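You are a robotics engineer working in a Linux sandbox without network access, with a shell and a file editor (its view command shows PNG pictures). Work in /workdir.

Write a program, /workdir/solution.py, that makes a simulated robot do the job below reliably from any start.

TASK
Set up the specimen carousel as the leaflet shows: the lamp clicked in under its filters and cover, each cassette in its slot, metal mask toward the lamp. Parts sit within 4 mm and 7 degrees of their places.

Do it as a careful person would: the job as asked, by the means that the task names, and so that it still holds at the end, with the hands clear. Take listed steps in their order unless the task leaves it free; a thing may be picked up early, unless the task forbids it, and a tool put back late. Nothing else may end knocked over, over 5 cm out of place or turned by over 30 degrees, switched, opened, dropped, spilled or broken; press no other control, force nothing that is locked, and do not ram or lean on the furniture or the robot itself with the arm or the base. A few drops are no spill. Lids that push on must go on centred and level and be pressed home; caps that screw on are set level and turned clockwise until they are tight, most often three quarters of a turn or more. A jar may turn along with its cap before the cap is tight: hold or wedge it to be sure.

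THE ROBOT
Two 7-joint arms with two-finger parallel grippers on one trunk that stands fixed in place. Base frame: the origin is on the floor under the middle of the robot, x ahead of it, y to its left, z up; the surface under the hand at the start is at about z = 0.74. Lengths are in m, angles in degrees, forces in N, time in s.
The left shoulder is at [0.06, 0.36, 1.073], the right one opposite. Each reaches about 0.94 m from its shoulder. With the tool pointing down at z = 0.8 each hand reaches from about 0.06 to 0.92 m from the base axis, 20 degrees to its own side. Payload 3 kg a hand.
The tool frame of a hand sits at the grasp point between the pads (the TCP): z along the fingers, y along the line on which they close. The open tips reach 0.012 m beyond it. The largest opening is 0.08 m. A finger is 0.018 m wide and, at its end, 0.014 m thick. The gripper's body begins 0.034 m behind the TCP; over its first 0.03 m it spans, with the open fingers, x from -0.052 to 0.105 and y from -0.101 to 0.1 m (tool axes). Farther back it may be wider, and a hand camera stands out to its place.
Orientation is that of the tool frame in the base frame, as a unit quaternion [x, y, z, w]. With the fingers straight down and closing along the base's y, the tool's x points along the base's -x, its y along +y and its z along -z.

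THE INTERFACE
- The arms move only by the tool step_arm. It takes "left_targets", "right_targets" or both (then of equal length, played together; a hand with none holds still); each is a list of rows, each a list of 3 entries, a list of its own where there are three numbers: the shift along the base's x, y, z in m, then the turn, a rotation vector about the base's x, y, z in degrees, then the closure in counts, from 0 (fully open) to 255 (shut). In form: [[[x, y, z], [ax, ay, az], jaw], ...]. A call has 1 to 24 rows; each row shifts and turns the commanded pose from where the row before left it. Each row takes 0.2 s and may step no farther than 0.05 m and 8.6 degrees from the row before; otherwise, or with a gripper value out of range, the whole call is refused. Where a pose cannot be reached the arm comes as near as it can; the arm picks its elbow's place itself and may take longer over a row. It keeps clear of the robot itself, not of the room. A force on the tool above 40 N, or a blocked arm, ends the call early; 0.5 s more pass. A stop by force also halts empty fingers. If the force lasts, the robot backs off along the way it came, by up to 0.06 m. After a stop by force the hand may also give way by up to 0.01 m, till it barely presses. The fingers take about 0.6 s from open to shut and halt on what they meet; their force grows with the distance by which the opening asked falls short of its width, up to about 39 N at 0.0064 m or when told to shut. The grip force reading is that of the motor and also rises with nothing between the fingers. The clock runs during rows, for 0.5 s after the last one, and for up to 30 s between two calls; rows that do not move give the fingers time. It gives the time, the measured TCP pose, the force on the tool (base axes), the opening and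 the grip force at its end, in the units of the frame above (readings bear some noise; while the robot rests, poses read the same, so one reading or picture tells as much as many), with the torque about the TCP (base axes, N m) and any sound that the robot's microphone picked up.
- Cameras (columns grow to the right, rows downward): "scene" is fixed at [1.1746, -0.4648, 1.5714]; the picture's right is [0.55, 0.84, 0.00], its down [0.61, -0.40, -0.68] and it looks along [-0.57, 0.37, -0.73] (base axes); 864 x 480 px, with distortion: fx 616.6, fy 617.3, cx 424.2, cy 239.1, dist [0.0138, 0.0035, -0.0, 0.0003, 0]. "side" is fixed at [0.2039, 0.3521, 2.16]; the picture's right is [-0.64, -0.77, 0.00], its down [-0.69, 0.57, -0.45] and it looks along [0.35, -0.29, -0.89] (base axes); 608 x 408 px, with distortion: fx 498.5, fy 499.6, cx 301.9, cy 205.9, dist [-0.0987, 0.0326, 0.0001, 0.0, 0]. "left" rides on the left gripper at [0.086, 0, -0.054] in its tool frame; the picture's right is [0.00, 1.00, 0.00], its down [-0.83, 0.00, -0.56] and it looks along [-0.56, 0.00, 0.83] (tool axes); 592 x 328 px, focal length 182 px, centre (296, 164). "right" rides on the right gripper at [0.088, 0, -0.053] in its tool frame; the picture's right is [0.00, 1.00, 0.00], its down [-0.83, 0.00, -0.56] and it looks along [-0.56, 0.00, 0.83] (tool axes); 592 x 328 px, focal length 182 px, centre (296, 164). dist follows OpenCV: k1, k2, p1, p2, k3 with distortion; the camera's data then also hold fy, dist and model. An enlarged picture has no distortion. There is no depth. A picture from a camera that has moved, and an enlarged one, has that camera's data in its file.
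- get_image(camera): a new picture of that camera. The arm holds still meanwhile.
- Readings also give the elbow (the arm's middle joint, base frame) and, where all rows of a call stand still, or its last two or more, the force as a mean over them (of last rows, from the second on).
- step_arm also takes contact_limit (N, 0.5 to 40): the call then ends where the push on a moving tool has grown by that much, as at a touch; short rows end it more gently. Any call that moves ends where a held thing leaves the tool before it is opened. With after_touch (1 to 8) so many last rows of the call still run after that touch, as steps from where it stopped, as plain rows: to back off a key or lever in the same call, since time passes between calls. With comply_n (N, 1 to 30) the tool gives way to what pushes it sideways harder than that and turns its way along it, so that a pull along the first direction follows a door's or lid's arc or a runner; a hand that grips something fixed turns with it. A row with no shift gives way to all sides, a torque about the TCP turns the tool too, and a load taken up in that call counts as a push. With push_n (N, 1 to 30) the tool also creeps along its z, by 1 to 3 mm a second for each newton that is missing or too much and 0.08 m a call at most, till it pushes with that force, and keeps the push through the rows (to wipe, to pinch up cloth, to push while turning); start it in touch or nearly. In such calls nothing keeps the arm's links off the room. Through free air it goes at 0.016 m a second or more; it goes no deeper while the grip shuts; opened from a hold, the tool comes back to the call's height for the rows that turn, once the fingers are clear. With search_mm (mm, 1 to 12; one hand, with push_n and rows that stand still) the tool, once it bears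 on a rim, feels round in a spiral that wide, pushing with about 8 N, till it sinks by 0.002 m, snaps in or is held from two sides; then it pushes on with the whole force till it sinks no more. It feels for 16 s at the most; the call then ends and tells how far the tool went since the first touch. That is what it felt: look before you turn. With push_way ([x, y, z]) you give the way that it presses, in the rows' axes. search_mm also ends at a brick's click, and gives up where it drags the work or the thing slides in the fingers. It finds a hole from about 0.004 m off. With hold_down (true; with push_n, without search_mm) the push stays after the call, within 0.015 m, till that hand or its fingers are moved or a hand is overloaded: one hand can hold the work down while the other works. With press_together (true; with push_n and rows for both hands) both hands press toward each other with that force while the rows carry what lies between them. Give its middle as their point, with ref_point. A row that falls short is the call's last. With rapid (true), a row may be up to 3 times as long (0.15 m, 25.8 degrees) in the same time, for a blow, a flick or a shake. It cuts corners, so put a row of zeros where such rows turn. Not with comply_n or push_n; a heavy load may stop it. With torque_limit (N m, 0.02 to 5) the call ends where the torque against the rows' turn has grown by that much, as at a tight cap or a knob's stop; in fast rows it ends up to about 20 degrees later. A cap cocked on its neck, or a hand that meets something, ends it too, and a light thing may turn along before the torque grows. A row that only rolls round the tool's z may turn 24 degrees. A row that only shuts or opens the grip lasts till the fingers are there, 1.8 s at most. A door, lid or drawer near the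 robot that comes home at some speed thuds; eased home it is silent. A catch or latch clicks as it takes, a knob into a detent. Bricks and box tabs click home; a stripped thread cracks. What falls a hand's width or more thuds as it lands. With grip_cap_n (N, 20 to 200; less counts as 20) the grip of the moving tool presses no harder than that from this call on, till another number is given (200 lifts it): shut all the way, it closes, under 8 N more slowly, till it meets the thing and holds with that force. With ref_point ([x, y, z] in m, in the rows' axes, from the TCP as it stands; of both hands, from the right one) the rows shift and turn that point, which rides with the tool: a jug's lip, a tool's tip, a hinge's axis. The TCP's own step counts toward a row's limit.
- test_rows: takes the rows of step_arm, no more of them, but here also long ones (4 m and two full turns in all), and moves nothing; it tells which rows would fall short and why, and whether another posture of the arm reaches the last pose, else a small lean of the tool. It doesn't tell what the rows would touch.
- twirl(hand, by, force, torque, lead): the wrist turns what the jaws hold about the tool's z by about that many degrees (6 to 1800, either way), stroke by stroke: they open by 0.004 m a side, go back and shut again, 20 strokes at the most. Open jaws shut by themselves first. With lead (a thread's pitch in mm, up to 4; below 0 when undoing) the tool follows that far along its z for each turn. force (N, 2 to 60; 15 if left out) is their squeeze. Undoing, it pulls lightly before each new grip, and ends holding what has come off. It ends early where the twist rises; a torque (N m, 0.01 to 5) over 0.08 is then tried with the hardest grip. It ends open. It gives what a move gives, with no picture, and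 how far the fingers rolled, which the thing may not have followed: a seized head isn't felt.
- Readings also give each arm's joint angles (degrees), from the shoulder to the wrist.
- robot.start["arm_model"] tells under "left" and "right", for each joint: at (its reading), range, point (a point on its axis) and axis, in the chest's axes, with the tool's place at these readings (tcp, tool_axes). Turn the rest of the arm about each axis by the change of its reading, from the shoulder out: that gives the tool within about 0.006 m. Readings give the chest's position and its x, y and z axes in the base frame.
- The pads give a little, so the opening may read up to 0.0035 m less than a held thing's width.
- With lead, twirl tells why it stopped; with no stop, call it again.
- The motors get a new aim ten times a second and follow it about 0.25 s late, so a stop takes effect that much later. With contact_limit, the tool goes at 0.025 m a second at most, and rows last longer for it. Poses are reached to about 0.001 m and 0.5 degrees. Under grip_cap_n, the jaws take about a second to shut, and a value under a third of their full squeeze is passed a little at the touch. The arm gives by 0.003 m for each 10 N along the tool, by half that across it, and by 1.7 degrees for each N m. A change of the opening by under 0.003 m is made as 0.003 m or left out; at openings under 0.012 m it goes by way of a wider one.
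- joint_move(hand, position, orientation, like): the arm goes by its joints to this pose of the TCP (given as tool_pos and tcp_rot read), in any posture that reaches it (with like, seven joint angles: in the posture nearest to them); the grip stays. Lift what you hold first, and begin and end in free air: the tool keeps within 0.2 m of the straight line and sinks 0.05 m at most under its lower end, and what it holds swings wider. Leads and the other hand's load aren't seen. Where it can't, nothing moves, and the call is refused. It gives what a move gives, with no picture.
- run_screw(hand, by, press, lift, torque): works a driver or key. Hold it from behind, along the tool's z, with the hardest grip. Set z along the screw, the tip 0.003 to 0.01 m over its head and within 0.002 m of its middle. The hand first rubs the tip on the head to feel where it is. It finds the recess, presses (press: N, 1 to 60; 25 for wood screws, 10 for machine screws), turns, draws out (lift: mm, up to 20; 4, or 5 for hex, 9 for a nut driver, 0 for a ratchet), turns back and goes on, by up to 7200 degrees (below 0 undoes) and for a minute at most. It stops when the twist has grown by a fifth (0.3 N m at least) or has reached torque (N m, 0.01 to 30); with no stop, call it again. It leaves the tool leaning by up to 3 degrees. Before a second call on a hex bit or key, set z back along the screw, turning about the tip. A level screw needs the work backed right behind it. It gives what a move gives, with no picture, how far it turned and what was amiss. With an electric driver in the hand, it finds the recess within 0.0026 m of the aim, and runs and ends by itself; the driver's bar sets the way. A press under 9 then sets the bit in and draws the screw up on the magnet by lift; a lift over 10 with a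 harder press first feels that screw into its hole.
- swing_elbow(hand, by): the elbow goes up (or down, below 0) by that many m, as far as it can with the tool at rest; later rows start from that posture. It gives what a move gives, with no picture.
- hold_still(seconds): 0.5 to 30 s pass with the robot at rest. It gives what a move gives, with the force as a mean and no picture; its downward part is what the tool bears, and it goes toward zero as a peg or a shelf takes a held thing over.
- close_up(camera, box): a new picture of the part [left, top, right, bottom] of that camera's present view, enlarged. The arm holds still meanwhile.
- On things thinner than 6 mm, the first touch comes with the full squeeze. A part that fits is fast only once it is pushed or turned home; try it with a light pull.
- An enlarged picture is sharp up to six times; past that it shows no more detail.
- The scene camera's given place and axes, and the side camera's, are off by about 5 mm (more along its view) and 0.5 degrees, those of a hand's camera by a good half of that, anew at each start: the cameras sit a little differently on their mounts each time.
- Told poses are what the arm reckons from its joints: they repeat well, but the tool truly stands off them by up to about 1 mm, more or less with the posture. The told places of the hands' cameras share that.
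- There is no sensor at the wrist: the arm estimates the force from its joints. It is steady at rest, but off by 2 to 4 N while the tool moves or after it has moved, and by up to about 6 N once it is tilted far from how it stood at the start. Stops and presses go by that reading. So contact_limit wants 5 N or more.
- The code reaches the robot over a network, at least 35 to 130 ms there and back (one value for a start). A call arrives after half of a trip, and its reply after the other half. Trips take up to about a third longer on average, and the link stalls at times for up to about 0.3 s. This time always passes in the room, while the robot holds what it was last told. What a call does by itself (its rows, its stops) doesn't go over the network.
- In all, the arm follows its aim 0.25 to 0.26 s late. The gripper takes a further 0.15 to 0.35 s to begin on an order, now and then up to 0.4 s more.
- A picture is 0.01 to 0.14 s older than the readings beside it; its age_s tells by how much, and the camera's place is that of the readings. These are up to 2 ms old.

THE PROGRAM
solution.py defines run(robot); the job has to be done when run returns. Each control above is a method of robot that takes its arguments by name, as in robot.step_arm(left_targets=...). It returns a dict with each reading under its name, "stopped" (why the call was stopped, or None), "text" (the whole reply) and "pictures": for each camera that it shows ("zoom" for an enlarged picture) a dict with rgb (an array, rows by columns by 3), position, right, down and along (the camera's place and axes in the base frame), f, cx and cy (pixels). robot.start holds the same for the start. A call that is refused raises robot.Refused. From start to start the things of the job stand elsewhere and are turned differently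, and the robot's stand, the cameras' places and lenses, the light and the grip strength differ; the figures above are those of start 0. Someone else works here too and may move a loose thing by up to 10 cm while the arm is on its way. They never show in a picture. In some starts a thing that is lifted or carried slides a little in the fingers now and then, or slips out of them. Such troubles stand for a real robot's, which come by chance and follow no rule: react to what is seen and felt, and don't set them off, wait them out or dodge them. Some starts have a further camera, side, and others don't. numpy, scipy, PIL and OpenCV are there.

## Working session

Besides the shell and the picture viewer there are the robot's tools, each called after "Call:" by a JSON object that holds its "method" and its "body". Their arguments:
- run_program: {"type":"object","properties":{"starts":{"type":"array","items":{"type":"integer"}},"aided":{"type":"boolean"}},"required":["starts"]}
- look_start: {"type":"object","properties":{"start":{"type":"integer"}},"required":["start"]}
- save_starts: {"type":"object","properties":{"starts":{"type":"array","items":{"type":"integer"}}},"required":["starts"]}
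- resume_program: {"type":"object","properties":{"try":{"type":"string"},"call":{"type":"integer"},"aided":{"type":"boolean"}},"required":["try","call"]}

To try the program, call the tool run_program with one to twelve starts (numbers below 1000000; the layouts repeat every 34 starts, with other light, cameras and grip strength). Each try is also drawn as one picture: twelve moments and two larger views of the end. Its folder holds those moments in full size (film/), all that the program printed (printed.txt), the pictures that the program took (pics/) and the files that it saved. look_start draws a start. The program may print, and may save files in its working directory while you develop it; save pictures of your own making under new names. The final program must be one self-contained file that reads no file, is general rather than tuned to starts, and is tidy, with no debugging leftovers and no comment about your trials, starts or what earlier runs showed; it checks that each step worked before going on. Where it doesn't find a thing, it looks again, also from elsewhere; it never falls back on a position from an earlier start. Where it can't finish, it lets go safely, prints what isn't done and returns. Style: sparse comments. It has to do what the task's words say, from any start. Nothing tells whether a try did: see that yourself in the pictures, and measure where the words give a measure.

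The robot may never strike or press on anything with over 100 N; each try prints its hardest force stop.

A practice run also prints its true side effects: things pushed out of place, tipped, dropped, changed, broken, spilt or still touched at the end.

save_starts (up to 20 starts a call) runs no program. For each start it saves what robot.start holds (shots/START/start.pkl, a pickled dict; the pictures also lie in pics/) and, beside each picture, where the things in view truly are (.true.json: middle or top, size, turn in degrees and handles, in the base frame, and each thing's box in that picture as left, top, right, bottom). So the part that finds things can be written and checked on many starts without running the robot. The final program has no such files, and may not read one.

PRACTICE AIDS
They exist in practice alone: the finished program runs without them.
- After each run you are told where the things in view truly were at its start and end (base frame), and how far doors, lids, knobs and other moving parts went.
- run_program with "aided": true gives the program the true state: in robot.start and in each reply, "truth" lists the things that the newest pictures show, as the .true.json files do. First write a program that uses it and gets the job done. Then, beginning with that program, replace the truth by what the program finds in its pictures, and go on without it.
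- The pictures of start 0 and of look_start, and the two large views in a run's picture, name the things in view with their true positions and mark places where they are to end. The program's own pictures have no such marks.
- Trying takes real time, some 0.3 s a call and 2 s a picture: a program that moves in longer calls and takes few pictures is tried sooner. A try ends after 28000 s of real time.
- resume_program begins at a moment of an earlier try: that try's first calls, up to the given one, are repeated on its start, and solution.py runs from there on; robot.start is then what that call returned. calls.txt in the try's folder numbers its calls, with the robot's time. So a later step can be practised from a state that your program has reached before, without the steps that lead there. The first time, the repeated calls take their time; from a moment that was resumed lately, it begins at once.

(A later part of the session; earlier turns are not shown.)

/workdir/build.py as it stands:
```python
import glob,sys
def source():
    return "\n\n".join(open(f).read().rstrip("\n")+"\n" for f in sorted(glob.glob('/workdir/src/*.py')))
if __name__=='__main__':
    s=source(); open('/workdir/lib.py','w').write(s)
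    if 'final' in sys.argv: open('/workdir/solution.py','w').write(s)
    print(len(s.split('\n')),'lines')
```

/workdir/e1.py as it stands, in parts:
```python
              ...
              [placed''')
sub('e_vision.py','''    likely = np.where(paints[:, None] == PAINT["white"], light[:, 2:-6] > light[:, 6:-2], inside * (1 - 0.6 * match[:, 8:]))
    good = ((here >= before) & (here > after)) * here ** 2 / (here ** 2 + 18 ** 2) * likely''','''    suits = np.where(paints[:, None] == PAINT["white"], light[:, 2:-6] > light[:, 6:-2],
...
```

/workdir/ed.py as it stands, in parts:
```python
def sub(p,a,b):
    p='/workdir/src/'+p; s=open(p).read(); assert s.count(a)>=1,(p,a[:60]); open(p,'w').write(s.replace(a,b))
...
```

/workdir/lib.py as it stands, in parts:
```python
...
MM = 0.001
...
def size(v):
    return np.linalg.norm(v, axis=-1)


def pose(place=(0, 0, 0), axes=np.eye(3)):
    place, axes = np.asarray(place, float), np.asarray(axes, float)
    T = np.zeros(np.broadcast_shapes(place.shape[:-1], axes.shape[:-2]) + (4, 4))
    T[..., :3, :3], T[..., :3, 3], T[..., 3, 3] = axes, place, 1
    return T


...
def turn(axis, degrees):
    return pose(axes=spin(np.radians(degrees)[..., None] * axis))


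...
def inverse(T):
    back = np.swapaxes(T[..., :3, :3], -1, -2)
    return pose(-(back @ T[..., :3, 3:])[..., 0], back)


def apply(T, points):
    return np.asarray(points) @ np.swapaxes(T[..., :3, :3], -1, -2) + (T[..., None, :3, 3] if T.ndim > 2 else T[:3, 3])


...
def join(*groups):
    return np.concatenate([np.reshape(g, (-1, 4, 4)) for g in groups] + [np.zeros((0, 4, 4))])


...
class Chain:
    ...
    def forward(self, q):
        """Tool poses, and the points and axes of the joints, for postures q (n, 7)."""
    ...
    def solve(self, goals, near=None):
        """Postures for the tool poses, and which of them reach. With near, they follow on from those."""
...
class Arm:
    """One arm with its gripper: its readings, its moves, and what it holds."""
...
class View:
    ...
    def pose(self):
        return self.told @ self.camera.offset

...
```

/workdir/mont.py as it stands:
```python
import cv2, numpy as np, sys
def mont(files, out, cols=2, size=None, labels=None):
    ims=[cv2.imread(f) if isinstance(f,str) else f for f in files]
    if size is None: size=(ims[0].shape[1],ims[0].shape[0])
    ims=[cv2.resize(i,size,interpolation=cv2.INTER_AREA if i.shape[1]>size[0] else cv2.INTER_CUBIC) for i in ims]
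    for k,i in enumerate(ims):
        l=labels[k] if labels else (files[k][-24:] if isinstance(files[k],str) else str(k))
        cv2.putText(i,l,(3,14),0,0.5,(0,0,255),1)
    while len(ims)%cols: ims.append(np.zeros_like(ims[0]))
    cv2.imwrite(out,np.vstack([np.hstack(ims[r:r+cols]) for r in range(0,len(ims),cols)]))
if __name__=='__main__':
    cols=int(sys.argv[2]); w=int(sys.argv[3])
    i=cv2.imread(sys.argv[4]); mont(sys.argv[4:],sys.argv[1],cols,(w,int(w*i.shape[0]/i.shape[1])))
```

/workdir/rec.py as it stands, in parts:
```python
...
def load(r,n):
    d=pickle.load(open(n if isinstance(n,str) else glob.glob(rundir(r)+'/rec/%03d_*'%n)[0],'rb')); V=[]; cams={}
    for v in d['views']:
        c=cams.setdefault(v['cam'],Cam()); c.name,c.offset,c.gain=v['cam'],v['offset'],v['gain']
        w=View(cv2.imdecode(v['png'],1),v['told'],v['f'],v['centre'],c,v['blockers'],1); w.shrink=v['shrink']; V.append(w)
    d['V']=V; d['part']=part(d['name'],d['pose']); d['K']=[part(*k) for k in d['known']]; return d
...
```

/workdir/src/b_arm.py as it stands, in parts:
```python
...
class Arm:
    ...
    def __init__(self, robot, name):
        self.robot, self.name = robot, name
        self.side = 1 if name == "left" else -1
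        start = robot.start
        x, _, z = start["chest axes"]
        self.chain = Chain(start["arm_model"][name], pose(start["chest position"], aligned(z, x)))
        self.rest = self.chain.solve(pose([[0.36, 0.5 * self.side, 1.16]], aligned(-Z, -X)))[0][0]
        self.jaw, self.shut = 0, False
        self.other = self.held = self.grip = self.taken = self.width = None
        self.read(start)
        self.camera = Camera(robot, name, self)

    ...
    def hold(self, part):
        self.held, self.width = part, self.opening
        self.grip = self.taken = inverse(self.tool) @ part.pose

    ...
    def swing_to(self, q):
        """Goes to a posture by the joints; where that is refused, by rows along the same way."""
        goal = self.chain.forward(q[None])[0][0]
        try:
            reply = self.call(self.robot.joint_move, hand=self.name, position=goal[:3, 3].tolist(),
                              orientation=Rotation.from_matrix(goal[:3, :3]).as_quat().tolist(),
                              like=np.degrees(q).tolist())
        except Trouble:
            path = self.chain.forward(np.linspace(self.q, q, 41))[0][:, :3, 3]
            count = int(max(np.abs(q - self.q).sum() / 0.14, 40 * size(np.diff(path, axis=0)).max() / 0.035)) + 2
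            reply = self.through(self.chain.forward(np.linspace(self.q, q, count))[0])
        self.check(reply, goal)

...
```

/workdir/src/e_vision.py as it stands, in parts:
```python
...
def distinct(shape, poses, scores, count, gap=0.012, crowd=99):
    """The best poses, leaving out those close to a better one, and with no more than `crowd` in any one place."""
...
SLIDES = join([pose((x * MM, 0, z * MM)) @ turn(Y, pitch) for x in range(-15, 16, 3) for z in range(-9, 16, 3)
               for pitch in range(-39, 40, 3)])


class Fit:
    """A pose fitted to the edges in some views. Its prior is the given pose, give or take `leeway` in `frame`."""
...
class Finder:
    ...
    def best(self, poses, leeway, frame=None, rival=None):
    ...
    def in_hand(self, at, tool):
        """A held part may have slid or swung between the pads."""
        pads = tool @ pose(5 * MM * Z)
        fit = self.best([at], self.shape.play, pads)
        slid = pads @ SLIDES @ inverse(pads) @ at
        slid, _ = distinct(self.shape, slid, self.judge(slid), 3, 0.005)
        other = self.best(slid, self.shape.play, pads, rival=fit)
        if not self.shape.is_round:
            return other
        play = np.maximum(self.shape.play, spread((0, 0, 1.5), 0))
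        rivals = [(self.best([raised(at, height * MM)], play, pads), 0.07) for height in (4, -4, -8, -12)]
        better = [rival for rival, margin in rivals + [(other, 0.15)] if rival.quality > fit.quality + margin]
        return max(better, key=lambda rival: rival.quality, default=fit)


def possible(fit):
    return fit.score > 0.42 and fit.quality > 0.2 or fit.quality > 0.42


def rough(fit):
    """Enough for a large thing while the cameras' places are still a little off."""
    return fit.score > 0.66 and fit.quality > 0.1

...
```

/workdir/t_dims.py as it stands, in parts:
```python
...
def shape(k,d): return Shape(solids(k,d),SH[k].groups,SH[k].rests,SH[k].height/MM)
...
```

```bash
cd /workdir && cat > v/p93b.py <<'EOF'
import sys; sys.path.insert(0,'/workdir')
import pickle, numpy as np
from lib import *
from scipy.spatial.transform import Slerp
np.set_printoptions(suppress=True,linewidth=150)
s=pickle.load(open('shots/25/start.pkl','rb'))
class R: start=s
a=Arm(R,'right')
q0=np.radians([33.6, 8.7, 2.6, 107.6, 24.4, 39.0, -33.5]); q1=np.radians([41.3,52.8,0.1,60.5,0.6,57.6,-184.])
T0,T1=a.chain.forward(np.array([q0,q1]))[0]
m0=np.array([-10.8,0,56])*MM
for up in (0,.1):
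  sl=Slerp([0,1],Rotation.from_matrix([T0[:3,:3],T1[:3,:3]])); q=q0
  for t in np.linspace(0,1,11):
    T=pose(T0[:3,3]+t*(T1[:3,3]+up*Z-T0[:3,3]),sl(t).as_matrix())
    qq,ok=a.chain.solve(T[None],q); q=qq[0]
    foot=apply(T,m0*(1+0.056/size(m0)))
    print(round(t,2),T[:3,3].round(3),foot.round(3),round(size(foot[:2]-[.611,.12]),3),T[:3,2].round(2),np.degrees(q).round(),ok)
EOF
python3 v/p93b.py; grep -l "refus" runs/*/log.txt | wc -l; grep -h "refus" runs/*/log.txt | cut -c1-200 | head; sed -n 1,80p dev.py
```

```text
0.0 [0.593 0.061 1.131] [0.627 0.129 1.046] 0.018 [ 0.2   0.48 -0.86] [ 34.   9.   3. 108.  24.  39. -34.] [ True]
0.1 [0.6   0.073 1.111] [0.622 0.143 1.025] 0.026 [ 0.14  0.48 -0.87] [ 32.  13.   4. 104.  26.  42. -52.] [ True]
0.2 [0.607 0.084 1.091] [0.617 0.155 1.003] 0.035 [ 0.09  0.47 -0.88] [ 31.  17.   6. 100.  25.  45. -68.] [ True]
0.3 [0.615 0.095 1.071] [0.612 0.162 0.98 ] 0.042 [ 0.04  0.44 -0.9 ] [ 29.  22.   8.  95.  23.  48. -84.] [ True]
0.4 [0.622 0.106 1.051] [0.61  0.167 0.956] 0.047 [ 0.    0.4  -0.92] [ 29.  27.   9.  90.  19.  51. -98.] [ True]
0.5 [0.629 0.118 1.031] [0.61  0.168 0.932] 0.048 [-0.02  0.34 -0.94] [  29.   31.   11.   84.   14.   54. -111.] [ True]
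0.6 [0.636 0.129 1.011] [0.613 0.168 0.908] 0.048 [-0.03  0.29 -0.96] [  29.   36.   12.   79.    8.   57. -125.] [ True]
0.7 [0.643 0.14  0.992] [0.62  0.168 0.884] 0.049 [-0.01  0.23 -0.97] [  29.   41.   13.   73.    3.   59. -138.] [ True]
0.8 [0.65  0.152 0.972] [0.631 0.167 0.861] 0.051 [ 0.02  0.18 -0.98] [  30.   46.   14.   68.   -3.   60. -151.] [ True]
0.9 [0.657 0.163 0.952] [0.645 0.168 0.84 ] 0.059 [ 0.06  0.14 -0.99] [  31.   50.   14.   64.   -8.   60. -165.] [ True]
1.0 [0.664 0.174 0.932] [0.662 0.172 0.819] 0.073 [ 0.11  0.11 -0.99] [  32.   54.   15.   60.  -13.   58. -178.] [ True]
0.0 [0.593 0.061 1.131] [0.627 0.129 1.046] 0.018 [ 0.2   0.48 -0.86] [ 34.   9.   3. 108.  24.  39. -34.] [ True]
0.1 [0.6   0.073 1.121] [0.622 0.143 1.035] 0.026 [ 0.14  0.48 -0.87] [ 32.  12.   4. 103.  25.  43. -51.] [ True]
0.2 [0.607 0.084 1.111] [0.617 0.155 1.023] 0.035 [ 0.09  0.47 -0.88] [ 31.  16.   6.  98.  24.  47. -67.] [ True]
0.3 [0.615 0.095 1.101] [0.612 0.162 1.01 ] 0.042 [ 0.04  0.44 -0.9 ] [ 30.  21.   7.  92.  22.  52. -82.] [ True]
0.4 [0.622 0.106 1.091] [0.61  0.167 0.996] 0.047 [ 0.    0.4  -0.92] [ 29.  25.   9.  86.  18.  56. -96.] [ True]
0.5 [0.629 0.118 1.081] [0.61  0.168 0.982] 0.048 [-0.02  0.34 -0.94] [  29.   30.   10.   80.   13.   60. -110.] [ True]
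0.6 [0.636 0.129 1.071] [0.613 0.168 0.968] 0.048 [-0.03  0.29 -0.96] [  29.   34.   12.   73.    8.   64. -123.] [ True]
0.7 [0.643 0.14  1.062] [0.62  0.168 0.954] 0.049 [-0.01  0.23 -0.97] [  30.   39.   13.   67.    3.   67. -137.] [ True]
0.8 [0.65  0.152 1.052] [0.631 0.167 0.941] 0.051 [ 0.02  0.18 -0.98] [  31.   43.   14.   60.   -2.   70. -151.] [ True]
0.9 [0.657 0.163 1.042] [0.645 0.168 0.93 ] 0.059 [ 0.06  0.14 -0.99] [  32.   47.   15.   55.   -7.   71. -165.] [ True]
1.0 [0.664 0.174 1.032] [0.662 0.172 0.919] 0.073 [ 0.11  0.11 -0.99] [  33.   51.   16.   51.  -12.   70. -179.] [ True]
3
 631.6 !! the right arm refused a move: it found no way there; nothing moved
 631.6 !! the right arm refused a move: it found no way there; nothing moved
 631.6 !! the right arm refused a move: it found no way there; nothing moved
 631.6 !! the right arm refused a move: it found no way there; nothing moved
 631.6 !! the right arm refused a move: it found no way there; nothing moved
 631.6 !! the right arm refused a move: it found no way there; nothing moved
 631.6 !! the right arm refused a move: it found no way there; nothing moved
 631.6 !! the right arm refused a move: it found no way there; nothing moved
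 631.6 !! the right arm refused a move: it found no way there; nothing moved
 631.6 !! the right arm refused a move: it found no way there; nothing moved
# dev wrapper: logs and saves views; the program itself never sees the truth
import sys,os,time,pickle,functools,traceback
os.environ.setdefault('OMP_NUM_THREADS','1'); os.environ.setdefault('OPENBLAS_NUM_THREADS','1')
sys.path.insert(0,'/workdir')
import lib
from lib import *
np.set_printoptions(precision=1,suppress=True,linewidth=200)
class S: t=0; truth=[]; job=None; n=0; fit=None; depth=0; f=None
def log(*a): print('%6.1f'%S.t,*a,file=S.f,flush=True)
class Spy:
    def __init__(s,r): s.r=r; s.start=r.start; s.Refused=r.Refused; s.calls=0
    def __getattr__(s,k):
        def f(**a):
            try: r=getattr(s.r,k)(**a)
            except s.Refused as e:
                log('   REFUSED',k,str(e)[:50],a.get('hand'),np.array(a.get('position',0))*100,np.array(a.get('like',0)),'from',[np.degrees(x.q) for x in S.job.arms]); raise
            s.calls+=1; S.t=r.get('time',S.t); S.calls=s.calls
            if r.get('truth'): S.truth=r['truth']
            heard=[l for l in r['text'].split('\n') if 'heard' in l or 'search' in l]
            if r['stopped'] or heard: log('   #%d'%s.calls,k,(r['stopped'] or '')[:90],heard,[np.array(r.get(n+'_ft_force',0)) for n in('left','right') if n+'_targets' in a])
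            return r
        return f
def err(part,P):
    key={'lamp':'xenon','cover':'cover','narrow filter':'narrow','wide filter':'wide'}.get(part.name,part.name.split()[-1])
    m=apply(P,part.shape.middle); c=[t for t in S.truth if key in t['name']]
    if not c: return ''
    t=min(c,key=lambda t:size(m-t['centre'])); s='err %s tilt %.1f/%d'%((m-t['centre'])*1e3,angle(P[:3,2],Z),t['tilt'])
    if key=='cassette': s+=' yaw %.1f'%((azimuth(P[:3,1])-t['yaw']+90)%180-90)
    return s
def save(tag,part,views,known,start):
    S.n+=1
    pickle.dump(dict(tag=tag,name=part.name,pose=part.pose,start=start,known=[(k.name,k.pose) for k in known],truth=S.truth,tools={a.name:a.tool for a in S.job.arms},
      views=[dict(png=cv2.imencode('.png',v.rgb)[1],told=v.told,f=v.f,centre=v.centre,cam=v.camera.name,offset=v.camera.offset,gain=v.camera.gain,blockers=v.blockers,shrink=v.shrink) for v in views]),open('rec/%03d_%s_%s.pkl'%(S.n,tag,part.name.split()[0]),'wb'))
    return S.n
b0=Finder.best
def best(s,*a,**k):
    r=b0(s,*a,**k); S.fit=r; S.views=s.views; return r
Finder.best=best
def fq(): return 's%.2f q%.2f/%.2f n%d'%(S.fit.score,S.fit.quality,S.fit.latest,S.fit.count) if S.fit else 'none'
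def wrap(name,after):
    f0=getattr(Job,name)
    def f(j,*a,**k):
        part=next((x for x in a if isinstance(x,Part)),None) or next((x.held for x in a if isinstance(x,Arm)),None); start=part.pose if part else None; r=None
        try: r=f0(j,*a,**k); return r
        finally:
            try: after(j,part,start,a,r)
            except Exception: log(traceback.format_exc(limit=-1))
    setattr(Job,name,f)
def seen(tag):
    def after(j,part,start,a,r):
        if part.pose is None: return
        d=apart(start,part.pose,part.shape.middle)
        if tag=='recheck' and d[0]<0.003 and part.sure: return
        n=save(tag,part,S.views,j.known(part),start)
        log(' ',n,tag,part.name.split()[0],fq(),'moved %.1f %.1f'%(d[0]*1e3,d[1]),err(part,part.pose),'' if part.sure else 'UNSURE')
    return after
for n in('sight','sight_load','gauge','recheck'): wrap(n,seen(n))
def stock(j,*a):
    log('stock',' | '.join('%s %s'%(p.name.split()[0],'?' if not p.sure else '') for p in j.parts+[j.rack,j.leaflet,j.carousel] if not p.sure),'cloth',len(j.cloth))
    if j.surveys==1:
        s=int(os.getcwd().split('start')[-1]); pickle.dump(({p.name:p.pose for p in j.parts+[j.rack,j.leaflet,j.carousel]},j.cloth,j.ground),open('/workdir/data/%d.world'%(s%34),'wb'))
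        log('cams',[(untwist(x.camera.offset)*([1e3]*3+[57]*3),x.camera.gain*100) for x in j.arms])
    save('stock',j.carousel,a[2][0],j.known(),None)
wrap('take_stock',stock)
def lined(j,part,start,a,r):
    if r is not None: log('    line_up',(r-a[0].tool)[:3,3]*1e3,'%.1f deg'%apart(r,a[0].tool)[1],'carousel',fq(),(S.fit.pose[2,3]-TABLE).round(4))
wrap('line_up',lined)
wrap('press_home',lambda j,p,s,a,r:log('    pressed, to go',(a[0].tool-a[1])[:3,3]*1e3))
wrap('hand_over',lambda j,p,s,a,r:log('  hand_over',r))
wrap('put_down',lambda j,p,s,a,r:log('  put_down',r))
def trail(j,p,s,a,r):
    log('    trails_cloth',r)
    if S.view is not None: cv2.imwrite('rec/trail%d_%s.png'%(S.calls,r),S.view.rgb[...,::-1])
wrap('trails_cloth',trail)
l0=Job.look
def look(j,*a): S.view=l0(j,*a); return S.view
Job.look=look
r0=Job.review
def review(j): log('REVIEW #%d'%S.calls); keep(j); return r0(j)
Job.review=review
```

```bash
cd /workdir && grep -H "REFUSED" runs/*/log.txt | sed 's/runs\///; s/log.txt//; s/array//g' | awk '!s[$0]++' | cut -c1-330 | head -30; echo; grep -H "joint_move" runs/*/log.txt | grep -v REFUSED | cut -c1-200 | head -20
```

```text
015_start0/: 604.2    REFUSED joint_move it found no way there; nothing moved right [ 65.    0.4 137.9] [  26.6    7.2    2.1   78.7   17.4   57.3 -120.9] from [([-25.2, -42.1,   0. , 143.7,   0.2,  78.2, -68.8]), ([ 35.4,   5.8,   2.9, 143.9,  91.9,  33.2,  45.3])]
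015_start0/: 676.0    REFUSED joint_move it found no way there; nothing moved left [ 71.8  -8.1 100.7] [  33.7   44.3    0.    64.5    0.4   61.1 -181.4] from [([ 28.1,  22.6,   7.1,  70.8,  57. ,  55.4, -49.7]), ([-24.5, -42. ,  -0.4, 143.6,  -0.2,  78.3,  36.3])]
015_start0/: 716.8    REFUSED joint_move it found no way there; nothing moved right [42.  -2.6 86. ] [  36.6   11.8    1.2  142.3   98.1   34.1 -142.4] from [([-25.1, -41.8,   0. , 143.4,   0.1,  78.5, -68.8]), ([-10.6,  14. ,  -0.7, 142.1,  17.5,  26.2,  46.9])]
015_start0/: 782.3    REFUSED joint_move it found no way there; nothing moved right [39.  -2.9 97.7] [  37.9  -10.2    2.5  151.    80.2   33.3 -118.2] from [([-24.7, -42. ,  -0.3, 143.6,  -0.2,  78.2,  22. ]), ([ 11.6,  21.7,  -2.2, 130.4,   2.7,  27.9,  84.2])]
015_start1/: 467.6    REFUSED joint_move it found no way there; nothing moved left [46.8  2.1 91. ] [  43.1    9.1   -0.6  136.3  124.9   15.  -138.2] from [([ -5.4,  20.7,  -3.9, 130.8, -26.4,  27. ,  86.9]), ([-25. , -42. ,   0. , 143.6,   0.1,  78.4, -68.8])]
015_start1/: 729.3    REFUSED joint_move it found no way there; nothing moved right [ 72.6   8.3 122.3] [  32.6   30.     0.8   64.5    3.    55.1 -104.1] from [([-25.3, -42. ,   0.2, 143.5,   0.1,  78.5, -68.8]), ([ 31.7,  -2. ,   1. , 136.8,  68.5,  39.8,  69.5])]
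015_start1/: 739.7    REFUSED joint_move it found no way there; nothing moved right [ 69.5   9.7 100.6] [  35.8   53.7   -0.    45.5   -0.3   81.3 -202.7] from [([-25.2, -41.9,   0.2, 143.4,   0.1,  78.5, -68.8]), ([  27.7,   30.1,    8.1,   64.6,   -1.9,   55. , -101.9])]
015_start10/: 534.8    REFUSED joint_move it found no way there; nothing moved left [ 78.1  -4.9 131.4] [ 27.7  30.4  -0.5  60.1  26.   42.  -89.2] from [([ 33.6,   7.5,   3.5, 143.6,  98.6,  37.6,  28.6]), ([-25.9, -41.7,   0.6, 143.3,   0.5,  78.6, -69.4])]
015_start10/: 660.6    REFUSED joint_move it found no way there; nothing moved right [ 72.   -0.5 122.7] [  30.8   27.5   -0.1   62.7  -10.7   72.6 -147.7] from [([-25.3, -42.2,   0.1, 143.7,   0.1,  78.2, -69.1]), ([ 21. ,  16.1,   1.4, 146.2, 108.8,  73.8,  16.5])]
015_start23/: 430.1    REFUSED joint_move it found no way there; nothing moved left [ 54.4  -0.3 100.6] [ 36.9  13.2  -0.  111.2   0.2  55.3  91.4] from [([  32.5,    6.7,    2. ,  144.9,   98.8,   41.3, -142.7]), ([-24.5, -41.9,  -0.5, 143.4,  -0.2,  78.5,  36.9])]
015_start23/: 508.8    REFUSED joint_move it found no way there; nothing moved right [42.  -1.8 87.2] [  34.6   11.3    1.1  142.8  102.6   40.8 -146.9] from [([-25.4, -41.8,   0.3, 143.4,   0.2,  78.6,  68.7]), ([ 11.4,  23.6,  -8.6, 131.9,   4.2,  13.2,  37. ])]
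015_start23/: 793.0    REFUSED joint_move it found no way there; nothing moved left [ 61.7  -5.9 132.3] [  32.7    1.9    1.    99.3   56.2   35.4 -104.8] from [([ 35.4,   5.6,   2.4, 144.3,  92.4,  33.9,  45. ]), ([-25.5, -42. ,   0.3, 143.6,   0. ,  78.4, -69. ])]
015_start4/: 489.4    REFUSED joint_move it found no way there; nothing moved left [ 78.3   4.1 100.8] [ 26.6  55.3  -1.   43.   -8.9  81.1 -93.9] from [([ 12.7,  19.9,   3.7,  56.3,  30.2,  76.5, -48.1]), ([-25.1, -42. ,   0.1, 143.5,   0. ,  78.4, -68.9])]
015_start4/: 573.1    REFUSED joint_move it found no way there; nothing moved right [ 81.2   0.1 100.7] [  26.2   48.6   -0.2   60.7   -3.2   50.8 -171.2] from [([-25.3, -42. ,   0.2, 143.5,   0.3,  78.4, -69. ]), ([ 31.7,  -5.4,  -5.3, 118.6,  46.5,  49.6,  -2.7])]
015_start4/: 846.1    REFUSED joint_move it found no way there; nothing moved right [ 81.2  -4.9 106.6] [  25.9   45.6   -1.    55.8  -15.1   64.7 -128.7] from [([-24.6, -41.9,  -0.2, 143.5,  -0.3,  78.4,  33.7]), ([ 37.2,  21.1,   4.9, 123.1,  98.2,  37.4,  45.5])]
015_start6/: 231.0    REFUSED joint_move it found no way there; nothing moved right [42.  -3.7 85.2] [  34.4   12.6    1.2  143.1   99.9   36.7 -146.3] from [([-24.7, -42. ,  -0.2, 143.5,  -0.2,  78.4,  -6.8]), ([ 28.6,  23.3,   1.6, 124.4,  -0.1,  32. ,  41.1])]
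015_start6/: 480.5    REFUSED joint_move it found no way there; nothing moved right [42.  -1.6 87. ] [  38.    10.9    1.2  141.7   96.7   33.  -139.2] from [([-25.3, -41.8,   0.3, 143.4,   0. ,  78.5, -68.8]), ([ 26. ,  29.4,   1.3, 116.7,   5.2,  31.9,  72. ])]
015_start6/: 601.6    REFUSED joint_move it found no way there; nothing moved right [42.  -2.7 85.7] [  36.7   12.3    1.2  142.1   98.    33.6 -142.8] from [([-25.1, -41.9,   0.2, 143.5,   0. ,  78.4, -68.7]), ([ 6.5, 38.8,  1.1, 97.2, 22.5, 43.9, 92.1])]
015_start6/: 671.4    REFUSED joint_move it found no way there; nothing moved right [42.1 -1.8 91.6] [  36.6    4.1    0.5  144.3   94.5   37.4 -138.2] from [([-24.2, -42.1,  -0.6, 143.6,  -0.5,  78.2, -22.5]), ([ 12.6,  23.3,  -1.7, 122.2,   0.2,  48.5, 102.3])]
015_start6/: 863.6    REFUSED joint_move it found no way there; nothing moved left [ 50.8   4.7 100.7] [ 33.5   3.   -1.  125.6  13.   49.6  97.6] from [([  42.4,    1.2,    5.2,  142.1,  137. ,   13.3, -146.7]), ([-24.9, -42. ,  -0.1, 143.5,   0. ,  78.3,  49.4])]
015_start7/: 348.2    REFUSED joint_move it found no way there; nothing moved right [ 64.1   7.4 111.7] [ 29.2  18.6  -0.3  99.8  74.3  50.2 -10.3] from [([-24.7, -42.1,  -0.2, 143.6,  -0.2,  78.3, -68.7]), ([  19. ,   58.1,   -1.5,   62.1,  -12.7,   71.2, -100.1])]
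015_start7/: 471.1    REFUSED joint_move it found no way there; nothing moved right [42.  -2.4 85.9] [  36.9   12.1    1.2  142.    98.    33.6 -142.5] from [([-25.2, -41.9,   0. , 143.4,   0.3,  78.5, -69. ]), ([ 36.3,  14.3,  -5.9, 146.5,  -7.3,  14.2,  37.5])]
015_start8/: 489.0    REFUSED joint_move it found no way there; nothing moved right [ 73.    3.1 127.1] [ 28.6  19.3  -3.1  80.7  48.7  43.2 -59.9] from [([-25. , -41.9,   0. , 143.6,   0.2,  78.3,  68.7]), ([  10.5,   61.7,   -3.2,   62.3,  -12.2,   43.9, -130.3])]
015_start8/: 746.5    REFUSED joint_move it found no way there; nothing moved right [ 71.1 -12.3 104.2] [  -0.6   55.4    7.5   54.3   58.2  110.8 -118.1] from [([-25.2, -42. ,   0.3, 143.5,   0. ,  78.5, -68.7]), ([ -7.6,  35.3,   0.5, 106.3,  17.4,  35.3,  87.6])]
015_start9/: 576.7    REFUSED joint_move it found no way there; nothing moved right [42.  -1.7 93.1] [  38.2    1.3    1.   144.5   86.5   33.  -126.9] from [([-24.9, -42. ,  -0.1, 143.6,  -0.1,  78.3,  54.1]), ([  2.7,  30.4,  -2.2, 114.1,   1.5,  35.9, 101.4])]
015_start9/: 608.6    REFUSED joint_move it found no way there; nothing moved left [ 53.1  -0.4 157.5] [ 34.7  -7.9   1.5  78.3   8.4  50.1 -49.1] from [([ 35.9,   7.8,   3.3, 143. ,  95.2,  32.8,  43.1]), ([-25.4, -41.9,   0.2, 143.4,   0.2,  78.5, -69.1])]
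015_start9/: 913.1    REFUSED joint_move it found no way there; nothing moved right [39.  -3.3 97.4] [  37.2  -10.3    2.5  151.5   80.8   33.8 -119.7] from [([-24.8, -42. ,  -0.2, 143.6,   0.1,  78.3, -30.2]), ([ -3.8,  29.8,  -2.1, 114.6, -11.6,  35.7,  59.7])]
020_start15/: 383.2    REFUSED joint_move it found no way there; nothing moved left [ 57.2  -5.3 100.7] [ 41.7  21.9  -0.4  98.6 -11.9  59.3  91.1] from [([  30.5,    8.2,    1.1,  145.4,  103.6,   48.7, -149.8]), ([-23.5, -42.1,  -1.3, 143.5,  -0.7,  78.5, -58.6])]
020_start15/: 680.4    REFUSED joint_move it found no way there; nothing moved left [42.   2.5 86.1] [  37.    11.7    1.2  142.1   97.1   33.2 -140.8] from [([ 28.8,   7.2,  -1.4, 156.2,  -1.4,  16.8,  58.4]), ([-24.7, -41.9,  -0.2, 143.5,  -0.3,  78.4, -68.5])]
020_start16/: 650.3    REFUSED joint_move it found no way there; nothing moved left [ 46.5  -5.1 112.1] [  34.3   -2.2    0.1  121.8   56.4   59.4 -133.6] from [([ 30.4,  10.8,   1.8, 134.8,  57. ,  49. ,  48. ]), ([-25.5, -42. ,   0.3, 143.5,   0.3,  78.5, -68.9])]

runs/015_start23/log.txt: 232.1    #204 joint_move stopped (left hand): the held thing left the tool; the commanded pose is now the measured  ['heard: thud'] []
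runs/015_start23/log.txt: 726.0    #602 joint_move stopped (right hand): the held thing left the tool; the commanded pose is now the measured ['heard: thud'] []
runs/020_start17/log.txt: 542.0    #429 joint_move stopped (right hand): the held thing left the tool; the commanded pose is now the measured [] []
runs/020_start17/log.txt: 594.9    #479 joint_move stopped (left hand): the held thing left the tool; the commanded pose is now the measured  [] []
runs/020_start18/log.txt: 693.2    #578 joint_move stopped (left hand): the held thing left the tool; the commanded pose is now the measured  ['heard: thud, thud'] []
runs/022_start11/log.txt: 663.0    #585 joint_move stopped (right hand): the held thing left the tool; the commanded pose is now the measured [] []
runs/022_start11/log.txt: 824.3    #725 joint_move stopped (right hand): the held thing left the tool; the commanded pose is now the measured ['heard: thud, thud'] []
runs/022_start18/log.txt: 108.3    #90 joint_move stopped (left hand): the held thing left the tool; the commanded pose is now the measured  [] []
runs/022_start18/log.txt: 441.8    #336 joint_move stopped (right hand): the held thing left the tool; the commanded pose is now the measured ['heard: thud, thud'] []
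runs/023_start20/log.txt: 820.7    #864 joint_move stopped (left hand): the held thing left the tool; the commanded pose is now the measured  ['heard: thud'] []
runs/023_start27/log.txt: 884.0    #697 joint_move stopped (right hand): the held thing left the tool; the commanded pose is now the measured [] []
runs/023_start27/log.txt: 943.9    #760 joint_move stopped (left hand): the held thing left the tool; the commanded pose is now the measured  ['heard: thud'] []
runs/023_start30/log.txt: 646.1    #538 joint_move stopped (right hand): the held thing left the tool; the commanded pose is now the measured [] []
runs/023_start31/log.txt: 626.0    #463 joint_move  ['heard: thud'] []
runs/031_start19/log.txt: 573.9    #466 joint_move stopped (right hand): the held thing left the tool; the commanded pose is now the measured ['heard: thud'] []
runs/031_start30/log.txt: 422.0    #377 joint_move stopped (right hand): the held thing left the tool; the commanded pose is now the measured ['heard: thud'] []
runs/031_start30/log.txt: 849.0    #718 joint_move stopped (left hand): the held thing left the tool; the commanded pose is now the measured  [] []
runs/031_start32/log.txt: 516.9    #408 joint_move stopped (right hand): the held thing left the tool; the commanded pose is now the measured ['heard: thud'] []
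runs/031_start55/log.txt: 906.5    #694 joint_move stopped (left hand): the held thing left the tool; the commanded pose is now the measured  ['heard: thud'] []
```

```bash
cd /workdir && cp attic/solution_run034.py solution.py && cat src/d_camera.py && sed -n '/^class Part/,$p' src/c_shapes.py && cat ed.py
```

```text
# ---------------------------------------------------------------- pictures

def picture_pose(picture):
    return pose(picture["position"], aligned(picture["along"], picture["right"]))


def colour_codes(rgb):
    level = np.minimum(rgb, 255).astype(np.int32) >> 2
    return level[..., 0] << 12 | level[..., 1] << 6 | level[..., 2]


class View:
    """A pinhole picture of things about `distance` away, with the boxes of the robot that stood in it."""

    def __init__(self, rgb, told, f, centre, camera, blockers, distance):
        self.rgb, self.told, self.f, self.centre = rgb, told, f, np.asarray(centre)
        self.camera, self.blockers = camera, blockers
        self.shrink = min(1, max(distance, 0.03) / f / (1.1 * MM))
        self.maps, self.codes = {}, None

    @property
    def pose(self):
        return self.told @ self.camera.offset

    @property
    def eye(self):
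        return self.pose[:3, 3]

    def project(self, points):
        local = (points - self.eye) @ self.pose[:3, :3]
        return self.centre + self.f * local[..., :2] / np.maximum(local[..., 2:], 1e-3)

    def holds(self, pixels, border=2):
        return ((pixels > border) & (pixels < np.array(self.rgb.shape[1::-1]) - 1 - border)).all(-1)

    def rays(self, pixels):
        return np.c_[(pixels - self.centre) / self.f, np.ones(len(pixels))] @ self.pose[:3, :3].T

    def colours(self, pixels):
        u, v = np.float32(pixels[..., 0]), np.float32(pixels[..., 1])
        return cv2.remap(self.rgb, u, v, cv2.INTER_LINEAR, borderMode=cv2.BORDER_REPLICATE) * self.camera.gain

    def paint_map(self, paint):
        """Where a paint shows, softened and at about a millimetre a pixel."""
        if self.codes is None:
            small = cv2.resize(self.rgb, None, fx=self.shrink, fy=self.shrink, interpolation=cv2.INTER_AREA)
            self.codes = colour_codes(small * np.float32(self.camera.gain))
        if paint.startswith("no "):
            return 255 - self.paint_map(paint[3:])
        if paint not in self.maps:
            match = MATCH[PAINT[paint]][self.codes]
            if paint == "white":
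                light = np.uint8((self.codes >> 12) * 4)
                proud = cv2.morphologyEx(light, cv2.MORPH_TOPHAT, np.ones((27, 27)))
                usual = np.median(np.r_[light[match > 0.8], 150])
                match = match * np.clip((proud - 14.0) / 22, 0, 1) * np.clip(2.5 * light / usual - 2, 0.55, 1)
            if paint in ("metal", "white"):
                match = cv2.dilate(match, np.ones((3, 3)))
            self.maps[paint] = np.uint8(255 * cv2.GaussianBlur(match, (0, 0), 1.2))
        return self.maps[paint]

    def cover(self, boxes):
        """Which pixels of the paint maps these boxes take up."""
        mask = np.zeros(self.paint_map("metal").shape, np.uint8)
        for corners in apply(boxes, CUBE):
            if ((corners - self.eye) @ self.pose[:3, 2]).min() > 0.01:
                pixels = np.clip((self.project(corners) + 0.5) * self.shrink - 0.5, -2e4, 2e4)
                cv2.fillConvexPoly(mask, cv2.convexHull(np.int32(np.round(pixels))), 1)
        return mask > 0


class Camera:
    """A hand camera. Its told pose is put right by offset, and its colours by gain."""

    def __init__(self, robot, name, arm):
        self.robot, self.name, self.arm = robot, name, arm
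        first = robot.start["pictures"][name]
        self.mount = inverse(arm.tool) @ picture_pose(first)
        self.f, self.centre = first["f"], np.array([first["cx"], first["cy"]])
        self.extent = np.array(first["rgb"].shape[1::-1])
        self.offset, self.gain = np.eye(4), np.ones(3)

    def enlarge(self, corner, width):
        extent = np.round(self.extent * np.clip(width / self.extent[0], 1 / 6, 1))
        corner = np.clip(np.round(corner), 0, self.extent - extent)
        frame = [int(v) for v in (*corner, *(corner + extent))]
        return self.robot.close_up(camera=self.name, box=frame)["pictures"]["zoom"]

    def shoot(self, points, blockers):
        """An enlarged view that holds the points."""
        local = apply(inverse(self.arm.tool @ self.mount), points)
        pixels = np.clip(self.centre + self.f * local[:, :2] / np.maximum(local[:, 2:], 0.02), 0, self.extent)
        share = np.clip((np.ptp(pixels, axis=0) / self.extent).max() * 1.1 + 0.03, 1 / 6, 1)
        tile = self.enlarge((pixels.min(0) + pixels.max(0) - share * self.extent) / 2, share * self.extent[0])
        return View(tile["rgb"], picture_pose(tile), tile["f"], (tile["cx"] - 0.5, tile["cy"] - 0.5), self, blockers,
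                    local[:, 2].mean())

    def panorama(self, blockers, zoom=3):
        """The part of the picture that the hand leaves free, pieced together from enlarged ones."""
        step = self.extent // zoom - 2
        whole = self.robot.get_image(camera=self.name)["pictures"][self.name]["rgb"]
        f, centre = zoom * self.f, zoom * self.centre - 0.5
        tiles = []
        for row, column in itertools.product(range(2), range(3)):
            left, top = corner = step * (column, row)
            tile = self.enlarge(corner - 1, self.extent[0] / zoom)
            scale = f / tile["f"]
            shift = centre - scale * np.array([tile["cx"] - 0.5, tile["cy"] - 0.5]) - corner * zoom
            piece = cv2.warpAffine(tile["rgb"], np.c_[scale * np.eye(2), shift], (step * zoom).tolist(),
                                   flags=cv2.INTER_CUBIC, borderMode=cv2.BORDER_REPLICATE)
            exposure = whole[top:top + step[1], left:left + step[0]].mean((0, 1)) / piece.mean((0, 1))
            tiles.append(np.clip(piece * exposure, 0, 255).astype(np.uint8))
        rgb = np.vstack([np.hstack(tiles[:3]), np.hstack(tiles[3:])])
        return View(rgb, picture_pose(tile), f, centre, self, blockers, 0.42)

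    def balance(self, views):
        """Sets the gain so that the table is grey."""
        if not views:
            return
        grid = np.array(list(itertools.product(np.arange(0.3, 0.9, 0.01), np.arange(-0.5, 0.5, 0.01), [TABLE])))
        self.gain = np.ones(3)
        seen = np.concatenate([v.colours(v.project(grid)[None])[0][v.holds(v.project(grid))] for v in views]) + 1
        tint = seen / seen.mean(1, keepdims=True)
        grey = np.median(tint[(np.ptp(tint, axis=1) < 0.4) & (seen.mean(1) > 70)], 0)
        self.gain = 1 / grey
class Part:
    """A thing, and for a part its seat on the carousel, how deep that is (mm) and the push (N) that it takes."""

    def __init__(self, name, shape, seat=None, mouth=0, push=7):
        self.name, self.shape = name, shape
        self.seat, self.mouth, self.push = seat, mouth * MM, push
        self.pose = self.last_seen = self.vetted = None
        self.sure = self.seated = self.stuck = False
        self.misses, self.pushes, self.ghosts = [], [], []

    def place(self, at):
        """Takes a new pose; what a part's symmetry leaves open is kept as it was."""
        up = Z if self.pose is None or abs(at[2, 2]) > 0.9 else self.pose[:3, 2]
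        if self.shape.reversible and at[:3, 2] @ up < 0:
            at = at @ self.shape.flips[1]
        if self.shape.is_round and self.pose is not None:
            at = pose(at[:3, 3], aligned(at[:3, 2], self.pose[:3, 0] + 1e-6))
        self.pose, self.sure = at, True
        self.last_seen = self.middle
        return self

    def lose(self):
        self.last_seen, self.pose, self.sure = self.middle, None, False

    def off(self, at, gap, tilt):
        """Whether it is farther than that (m, degrees) from a pose."""
        away, turned = apart(at, self.pose, self.shape.middle)
        return away > gap or (angle(at[:3, 2], self.pose[:3, 2]) if self.shape.is_round else turned) > tilt

    @property
    def stands(self):
        return angle(self.pose[:3, 2], Z) < 12

    @property
    def looks(self):
        return self.shape.standing if self.stands else self.shape

    @property
    def middle(self):
        return apply(self.pose, self.shape.middle)

    @property
    def boxes(self):
        return join() if self.pose is None else self.pose @ self.shape.boxes
def sub(p,a,b):
    p='/workdir/src/'+p; s=open(p).read(); assert s.count(a)>=1,(p,a[:60]); open(p,'w').write(s.replace(a,b))
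def between(p,a,b,new):
    p='/workdir/src/'+p; s=open(p).read(); i=s.index(a); j=s.index(b,i) if b else len(s); open(p,'w').write(s[:i]+new+s[j:])
```

```bash
cd /workdir && grep -n "play\b" src/c_shapes.py | head; grep -n "FROM_ABOVE =" src/*.py; python3 - <<'EOF'
from ed import *
sub('b_arm.py','''        """Goes to a posture by the joints; where that is refused, by rows along the same way."""
        goal''','''        """Goes to a posture by the joints, in short legs, as a long joint move may take a way of its own."""
        for posture in np.linspace(self.q, q, int(np.abs(q - self.q).max() / np.radians(80)) + 2)[1:]:
            self.leg(posture)

    def leg(self, q):
        """One joint move; where that is refused, rows along the same way."""
        goal''')
sub('b_arm.py','''        self.jaw, self.shut = 0, False''','''        self.jaw, self.shut, self.doubts = 0, False, 0''')
sub('b_arm.py','''        self.held, self.width = part, self.opening
''','''        self.held, self.width, self.doubts = part, self.opening, 0
''')
sub('e_vision.py','''               for pitch in range(-39, 40, 3)])
''','''               for pitch in range(-39, 40, 3)])
SWINGS = join([pose((x * MM, 0, z * MM)) @ turn(Y, pitch) for x in range(-12, 13, 4) for z in range(-8, 13, 4)
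               for pitch in range(-150, 151, 5)])
''')
sub('e_vision.py','''        return max(better, key=lambda rival: rival.quality, default=fit)
''','''        return max(better, key=lambda rival: rival.quality, default=fit)

    def swung(self, at, tool):
        """A knock can swing a held part right round between the pads; the fit if it has, else None."""
        pads = tool @ pose(5 * MM * Z)
        swings = pads @ SWINGS @ inverse(pads) @ at
        swings, _ = distinct(self.shape, swings, self.judge(swings), 6, 0.02)
        fit = self.in_hand(self.best(swings, self.shape.play, pads).pose, tool)
        return fit if fit.quality > max(0.2, 1.5 * self.in_hand(at, tool).quality) else None
''')
EOF
python3 build.py; cat t_load.py | head -40
```

```text
160:        self.play = spread(0.4, (2, 4, 1)) if is_round else spread((2, 0.5, 2), (5, 4, 3))
249:    shape.play = spread(0.4, 0.3)
src/c_shapes.py:115:FROM_ABOVE = pose(axes=aligned(-Z, X))
2343 lines
import re,glob,numpy as np,collections
rows=[]
for f in sorted(glob.glob('runs/02[0-3]_*/log.txt')):
    for l in open(f):
        m=re.search(r'(\d+) (sight_load|inspect) (\w+) s(\S+) q(\S+)/\S+ n(\d+) moved (\S+) (\S+) err \[(.*?)\] tilt (\S+)/(\d+)',l)
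        if m:
            e=np.array(m[9].split(),float); rows.append((f.split('/')[1],int(m[1]),m[2],m[3],float(m[4]),float(m[5]),float(m[7]),float(m[8]),e,float(m[10]),int(m[11])))
for tag in('sight_load','inspect'):
  for kind in('lamp','narrow','wide','cover','cas'):
    R=[r for r in rows if r[2]==tag and (r[3]==kind or kind=='cas' and r[3] not in('lamp','narrow','wide','cover'))]
    E=np.array([np.linalg.norm(r[8]) for r in R]); print(tag,kind,len(R),np.percentile(E,[50,90,99]).round(1),'q',np.percentile([r[5] for r in R],[1,10,50]).round(2))
    bad=collections.defaultdict(list)
    for r in R:
        if 4.2<np.linalg.norm(r[8])<40: bad[r[0]].append('%d(%.0f,q%.2f)'%(r[1],np.linalg.norm(r[8]),r[5]))
    for k,v in bad.items(): print('    ',k,len(v),' '.join(v[:4]))
```

```bash
cd /workdir && cat rec.py | head -40; cat st.py; sed -n 80,140p dev.py; nproc
```

```text
import sys,glob,pickle
from lib import *
from mont import mont
np.set_printoptions(precision=2,suppress=True,linewidth=170)
SHAPES={'carousel':carousel_shape,'leaflet':leaflet_shape,'rack':rack_shape,'lamp':lamp_shape,'cover':cover_shape,'narrow filter':lambda:filter_shape('amber',16.4,95),'wide filter':lambda:filter_shape('sky',25.5,113)}
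_c={}
def part(name,P):
    if name not in _c: _c[name]=SHAPES[name]() if name in SHAPES else cassette_shape(name.split()[0])
    p=Part(name,_c[name])
    if P is not None: p.place(P); p.pose=P
    return p
class Cam: pass
def rundir(r): return (glob.glob('/workdir/runs/%s'%r) or sorted(glob.glob('/workdir/runs/%s*'%r)))[-1]
def load(r,n):
    d=pickle.load(open(n if isinstance(n,str) else glob.glob(rundir(r)+'/rec/%03d_*'%n)[0],'rb')); V=[]; cams={}
    for v in d['views']:
        c=cams.setdefault(v['cam'],Cam()); c.name,c.offset,c.gain=v['cam'],v['offset'],v['gain']
        w=View(cv2.imdecode(v['png'],1),v['told'],v['f'],v['centre'],c,v['blockers'],1); w.shrink=v['shrink']; V.append(w)
    d['V']=V; d['part']=part(d['name'],d['pose']); d['K']=[part(*k) for k in d['known']]; return d
def draw(v,items,known=join(),z=1.5):
    im=cv2.resize(np.clip(v.rgb*v.camera.gain,0,255).astype(np.uint8)[...,::-1],None,fx=z,fy=z,interpolation=cv2.INTER_CUBIC)
    for sh,P in items:
        p,n,pa=outline(sh,P,v,known)
        if not len(p): continue
        m,g,gr=edges_near(v,p,n,pa,0.001)
        for u,gg,mm in zip(v.project(p),g,m):
            c=tuple(np.int32(np.round((u+0.5)*z-0.5)).tolist()); cv2.circle(im,c,1,(0,255,0) if gg>0.3 and abs(mm)<0.0007 else (0,0,255),-1)
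    return im
if __name__=='__main__':
    ims=[];lab=[]
    for a in sys.argv[2:]:
        d=load(sys.argv[1],int(a))
        for v in d['V']:
            items=[(d['part'].shape,d['pose'])]+[(k.shape,k.pose) for k in d['K'] if d['tag']=='stock' or k.name=='carousel']
            ims.append(draw(v,items,join() if d['tag']=='stock' else join(*[k.boxes for k in d['K'] if k.name!='carousel']),1 if d['tag']=='stock' else 1.2)); lab.append(a+' '+d['tag']+' '+v.camera.name)
    if d['tag']=='stock': mont(ims[:8],'v/a.png',2,(880,320),lab[:8])
    else: mont(ims,'v/a.png',2 if len(ims)<5 else 3,(710,394) if len(ims)<5 else (532,295),lab)
import glob,pickle,sys
import mock
from lib import *
np.set_printoptions(precision=2,suppress=True,linewidth=170)
def job(run,call=None):
    n=int(run.split('start')[-1]); R=mock.Robot(n%34); R.start=pickle.load(open('runs/%s/rec/start'%run,'rb')); R.r=dict(R.start); j=R.job=mock.Mock(R); j.log=[]
    fs=sorted(glob.glob('runs/%s/rec/state*'%run),key=lambda f:int(f.split('state')[-1]))
    st=pickle.load(open(fs[-1] if call is None else 'runs/%s/rec/state%d'%(run,call),'rb'))
    for p in j.things: p.pose,p.sure,p.seated,p.last_seen,p.misses,p.ghosts=st['things'][p.name]
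    j.cloth,j.ground,j.surveys=st['cloth'],st.get('ground',j.ground+1),st['surveys']
    for a in j.arms: R.set(a,a.rest); a.read(R.r)
    return j
def P(j,name): return next(p for p in j.things if p.name.startswith(name))
Job.review=review
p0=Job.push
def push(j,arm,tools):
    p=min(j.loose(),key=lambda p:size(p.middle-tools[0][:3,3])); log('  PUSH #%d'%S.calls,arm.name,p.name,'roll %.0f'%np.degrees(np.arcsin(p.pose[2,1])),apply(inverse(p.pose),apply(tools[0],TIP*Z))*1e3,p.pose[:3,:3].T@(tools[-1]-tools[0])[:3,3]*1e3,'lean %.0f'%angle(tools[0][:3,2],-Z),'rack',j.rack.middle*1e3); return p0(j,arm,tools)
Job.push=push
lf0=Job.look_for
def look_for(j,p):
    b=p.pose; lf0(j,p)
    if b is not None: log('    look_for',p.name,'off %.0f mm %.0f deg'%tuple(np.array(apart(b,p.pose,p.shape.middle))*(1e3,1)),'roll %.0f'%np.degrees(np.arcsin(p.pose[2,1])),err(p,p.pose),'rack',j.rack.middle*1e3)
Job.look_for=look_for
c0=Job.close_on
def close_on(j,arm,part,grip,views):
    G=grip['tool']; log('  close_on #%d'%S.calls,arm.name,part.name,'cost %.1f w %.0f open %.0f'%(grip['cost'],grip['width']*1e3,arm.opening*1e3),'tip',apply(G,TIP*Z)*1e3,'z',G[:3,2]*10); return c0(j,arm,part,grip,views)
Job.close_on=close_on
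m0=Job.move
def move(j,part,waiting=()):
    log('MOVE #%d'%S.calls,part.name,[w.name for w in waiting]); keep(j)
    return m0(j,part,waiting)
def keep(j):
    st=dict(things={p.name:(p.pose,p.sure,p.seated,p.last_seen,p.misses,p.ghosts) for p in j.things},cloth=j.cloth,ground=j.ground,surveys=j.surveys,
        arms=[(a.jaw,a.shut,a.held and a.held.name,a.grip,a.width,a.camera.offset,a.camera.gain) for a in j.arms])
    if not os.path.exists('rec/state%d'%S.calls): pickle.dump(st,open('rec/state%d'%S.calls,'wb'))
Job.move=move
def restore(j,st):
    for p in j.things: p.pose,p.sure,p.seated,p.last_seen,p.misses,p.ghosts=st['things'][p.name]
    j.cloth,j.ground,j.surveys=st['cloth'],st.get('ground',j.ground),st['surveys']
    for a,x in zip(j.arms,st['arms']):
        a.jaw,a.shut,h,a.grip,a.width,a.camera.offset,a.camera.gain=x; a.taken=a.grip; a.held=next((p for p in j.parts if p.name==h),None)
g0=Arm.grasp
def grasp(a,w): r=g0(a,w); log('    grasp',a.name,'%.1f/%.1f'%(a.opening*1e3,w*1e3),r); return r
Arm.grasp=grasp
w0=lib.way_out
def way_out(a,f):
    r=w0(a,f)
    if r[1].any(): log('    way_out',r[0]*1e3,r[1]*1e3)
    return r
lib.way_out=way_out
class Enough(BaseException): pass
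def say(*a):
    log('!!',*a); S.troubles.append('%.0f %s'%(S.t,str(a[0])[4:52]))
    if S.cap and (len(S.troubles)>=S.cap or S.t>S.t0+1500): S.cap=0; raise Enough
lib.print=say
def verdict(robot):
    T={}
    for c in('scene','side'):
        try: robot.get_image(camera=c)
        except robot.Refused: continue
        if len(S.truth)>len(T): T=S.truth
    if not T: return ''
    c=[t for t in T if 'carousel' in t['name']][0]; C=np.array(c['centre']); cas=[t for t in T if 'cassette' in t['name']]; o=[]; worst=[0,0]
    rows=[(col,C+SLOT_RADIUS*MM*heading(c['yaw']-70+40*k)-1.5*MM*heading(c['yaw']-90)+61*MM*Z,c['yaw']-160+40*k,cas[k:k+1] if len(cas)==9 else cas) for k,col in enumerate(RING)]
    rows+=[(n,C-1.5*MM*heading(c['yaw']-90)+z*MM*Z,None,[t for t in T if n in t['name']]) for n,z in(('xenon',61),('narrow',60.5),('wide',61.5),('cover',124))]
    for n,p,yaw,cand in rows:
        if not cand: o.append(n+' unseen'); continue
        t=min(cand,key=lambda t:size(p-t['centre'])); e=size(p-t['centre'])*1e3; a=max(t.get('tilt',0),0 if yaw is None else abs((t['yaw']-yaw+180)%360-180))
        if e>3 or a>4.5: o.append('%s %.1fmm %ddeg'%(n,e,a))
    return 'OFF: '+', '.join(o) if o else 'ALL IN PLACE'
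def run(robot,upto=None,state=None,cap=9,job=None):
    os.makedirs('rec',exist_ok=True); S.f=open('log.txt','w'); S.calls=0; t0=time.time(); robot=Spy(robot); S.troubles=[]; S.cap=cap; S.t0=S.t=robot.start.get('time',0)
    if state:
        import re; first=pickle.load(open('/workdir/runs/%s/rec/start'%state[0],'rb')); robot.start={**first,**{k:v for k,v in robot.start.items() if k not in('pictures','arm_model')}}
2
```

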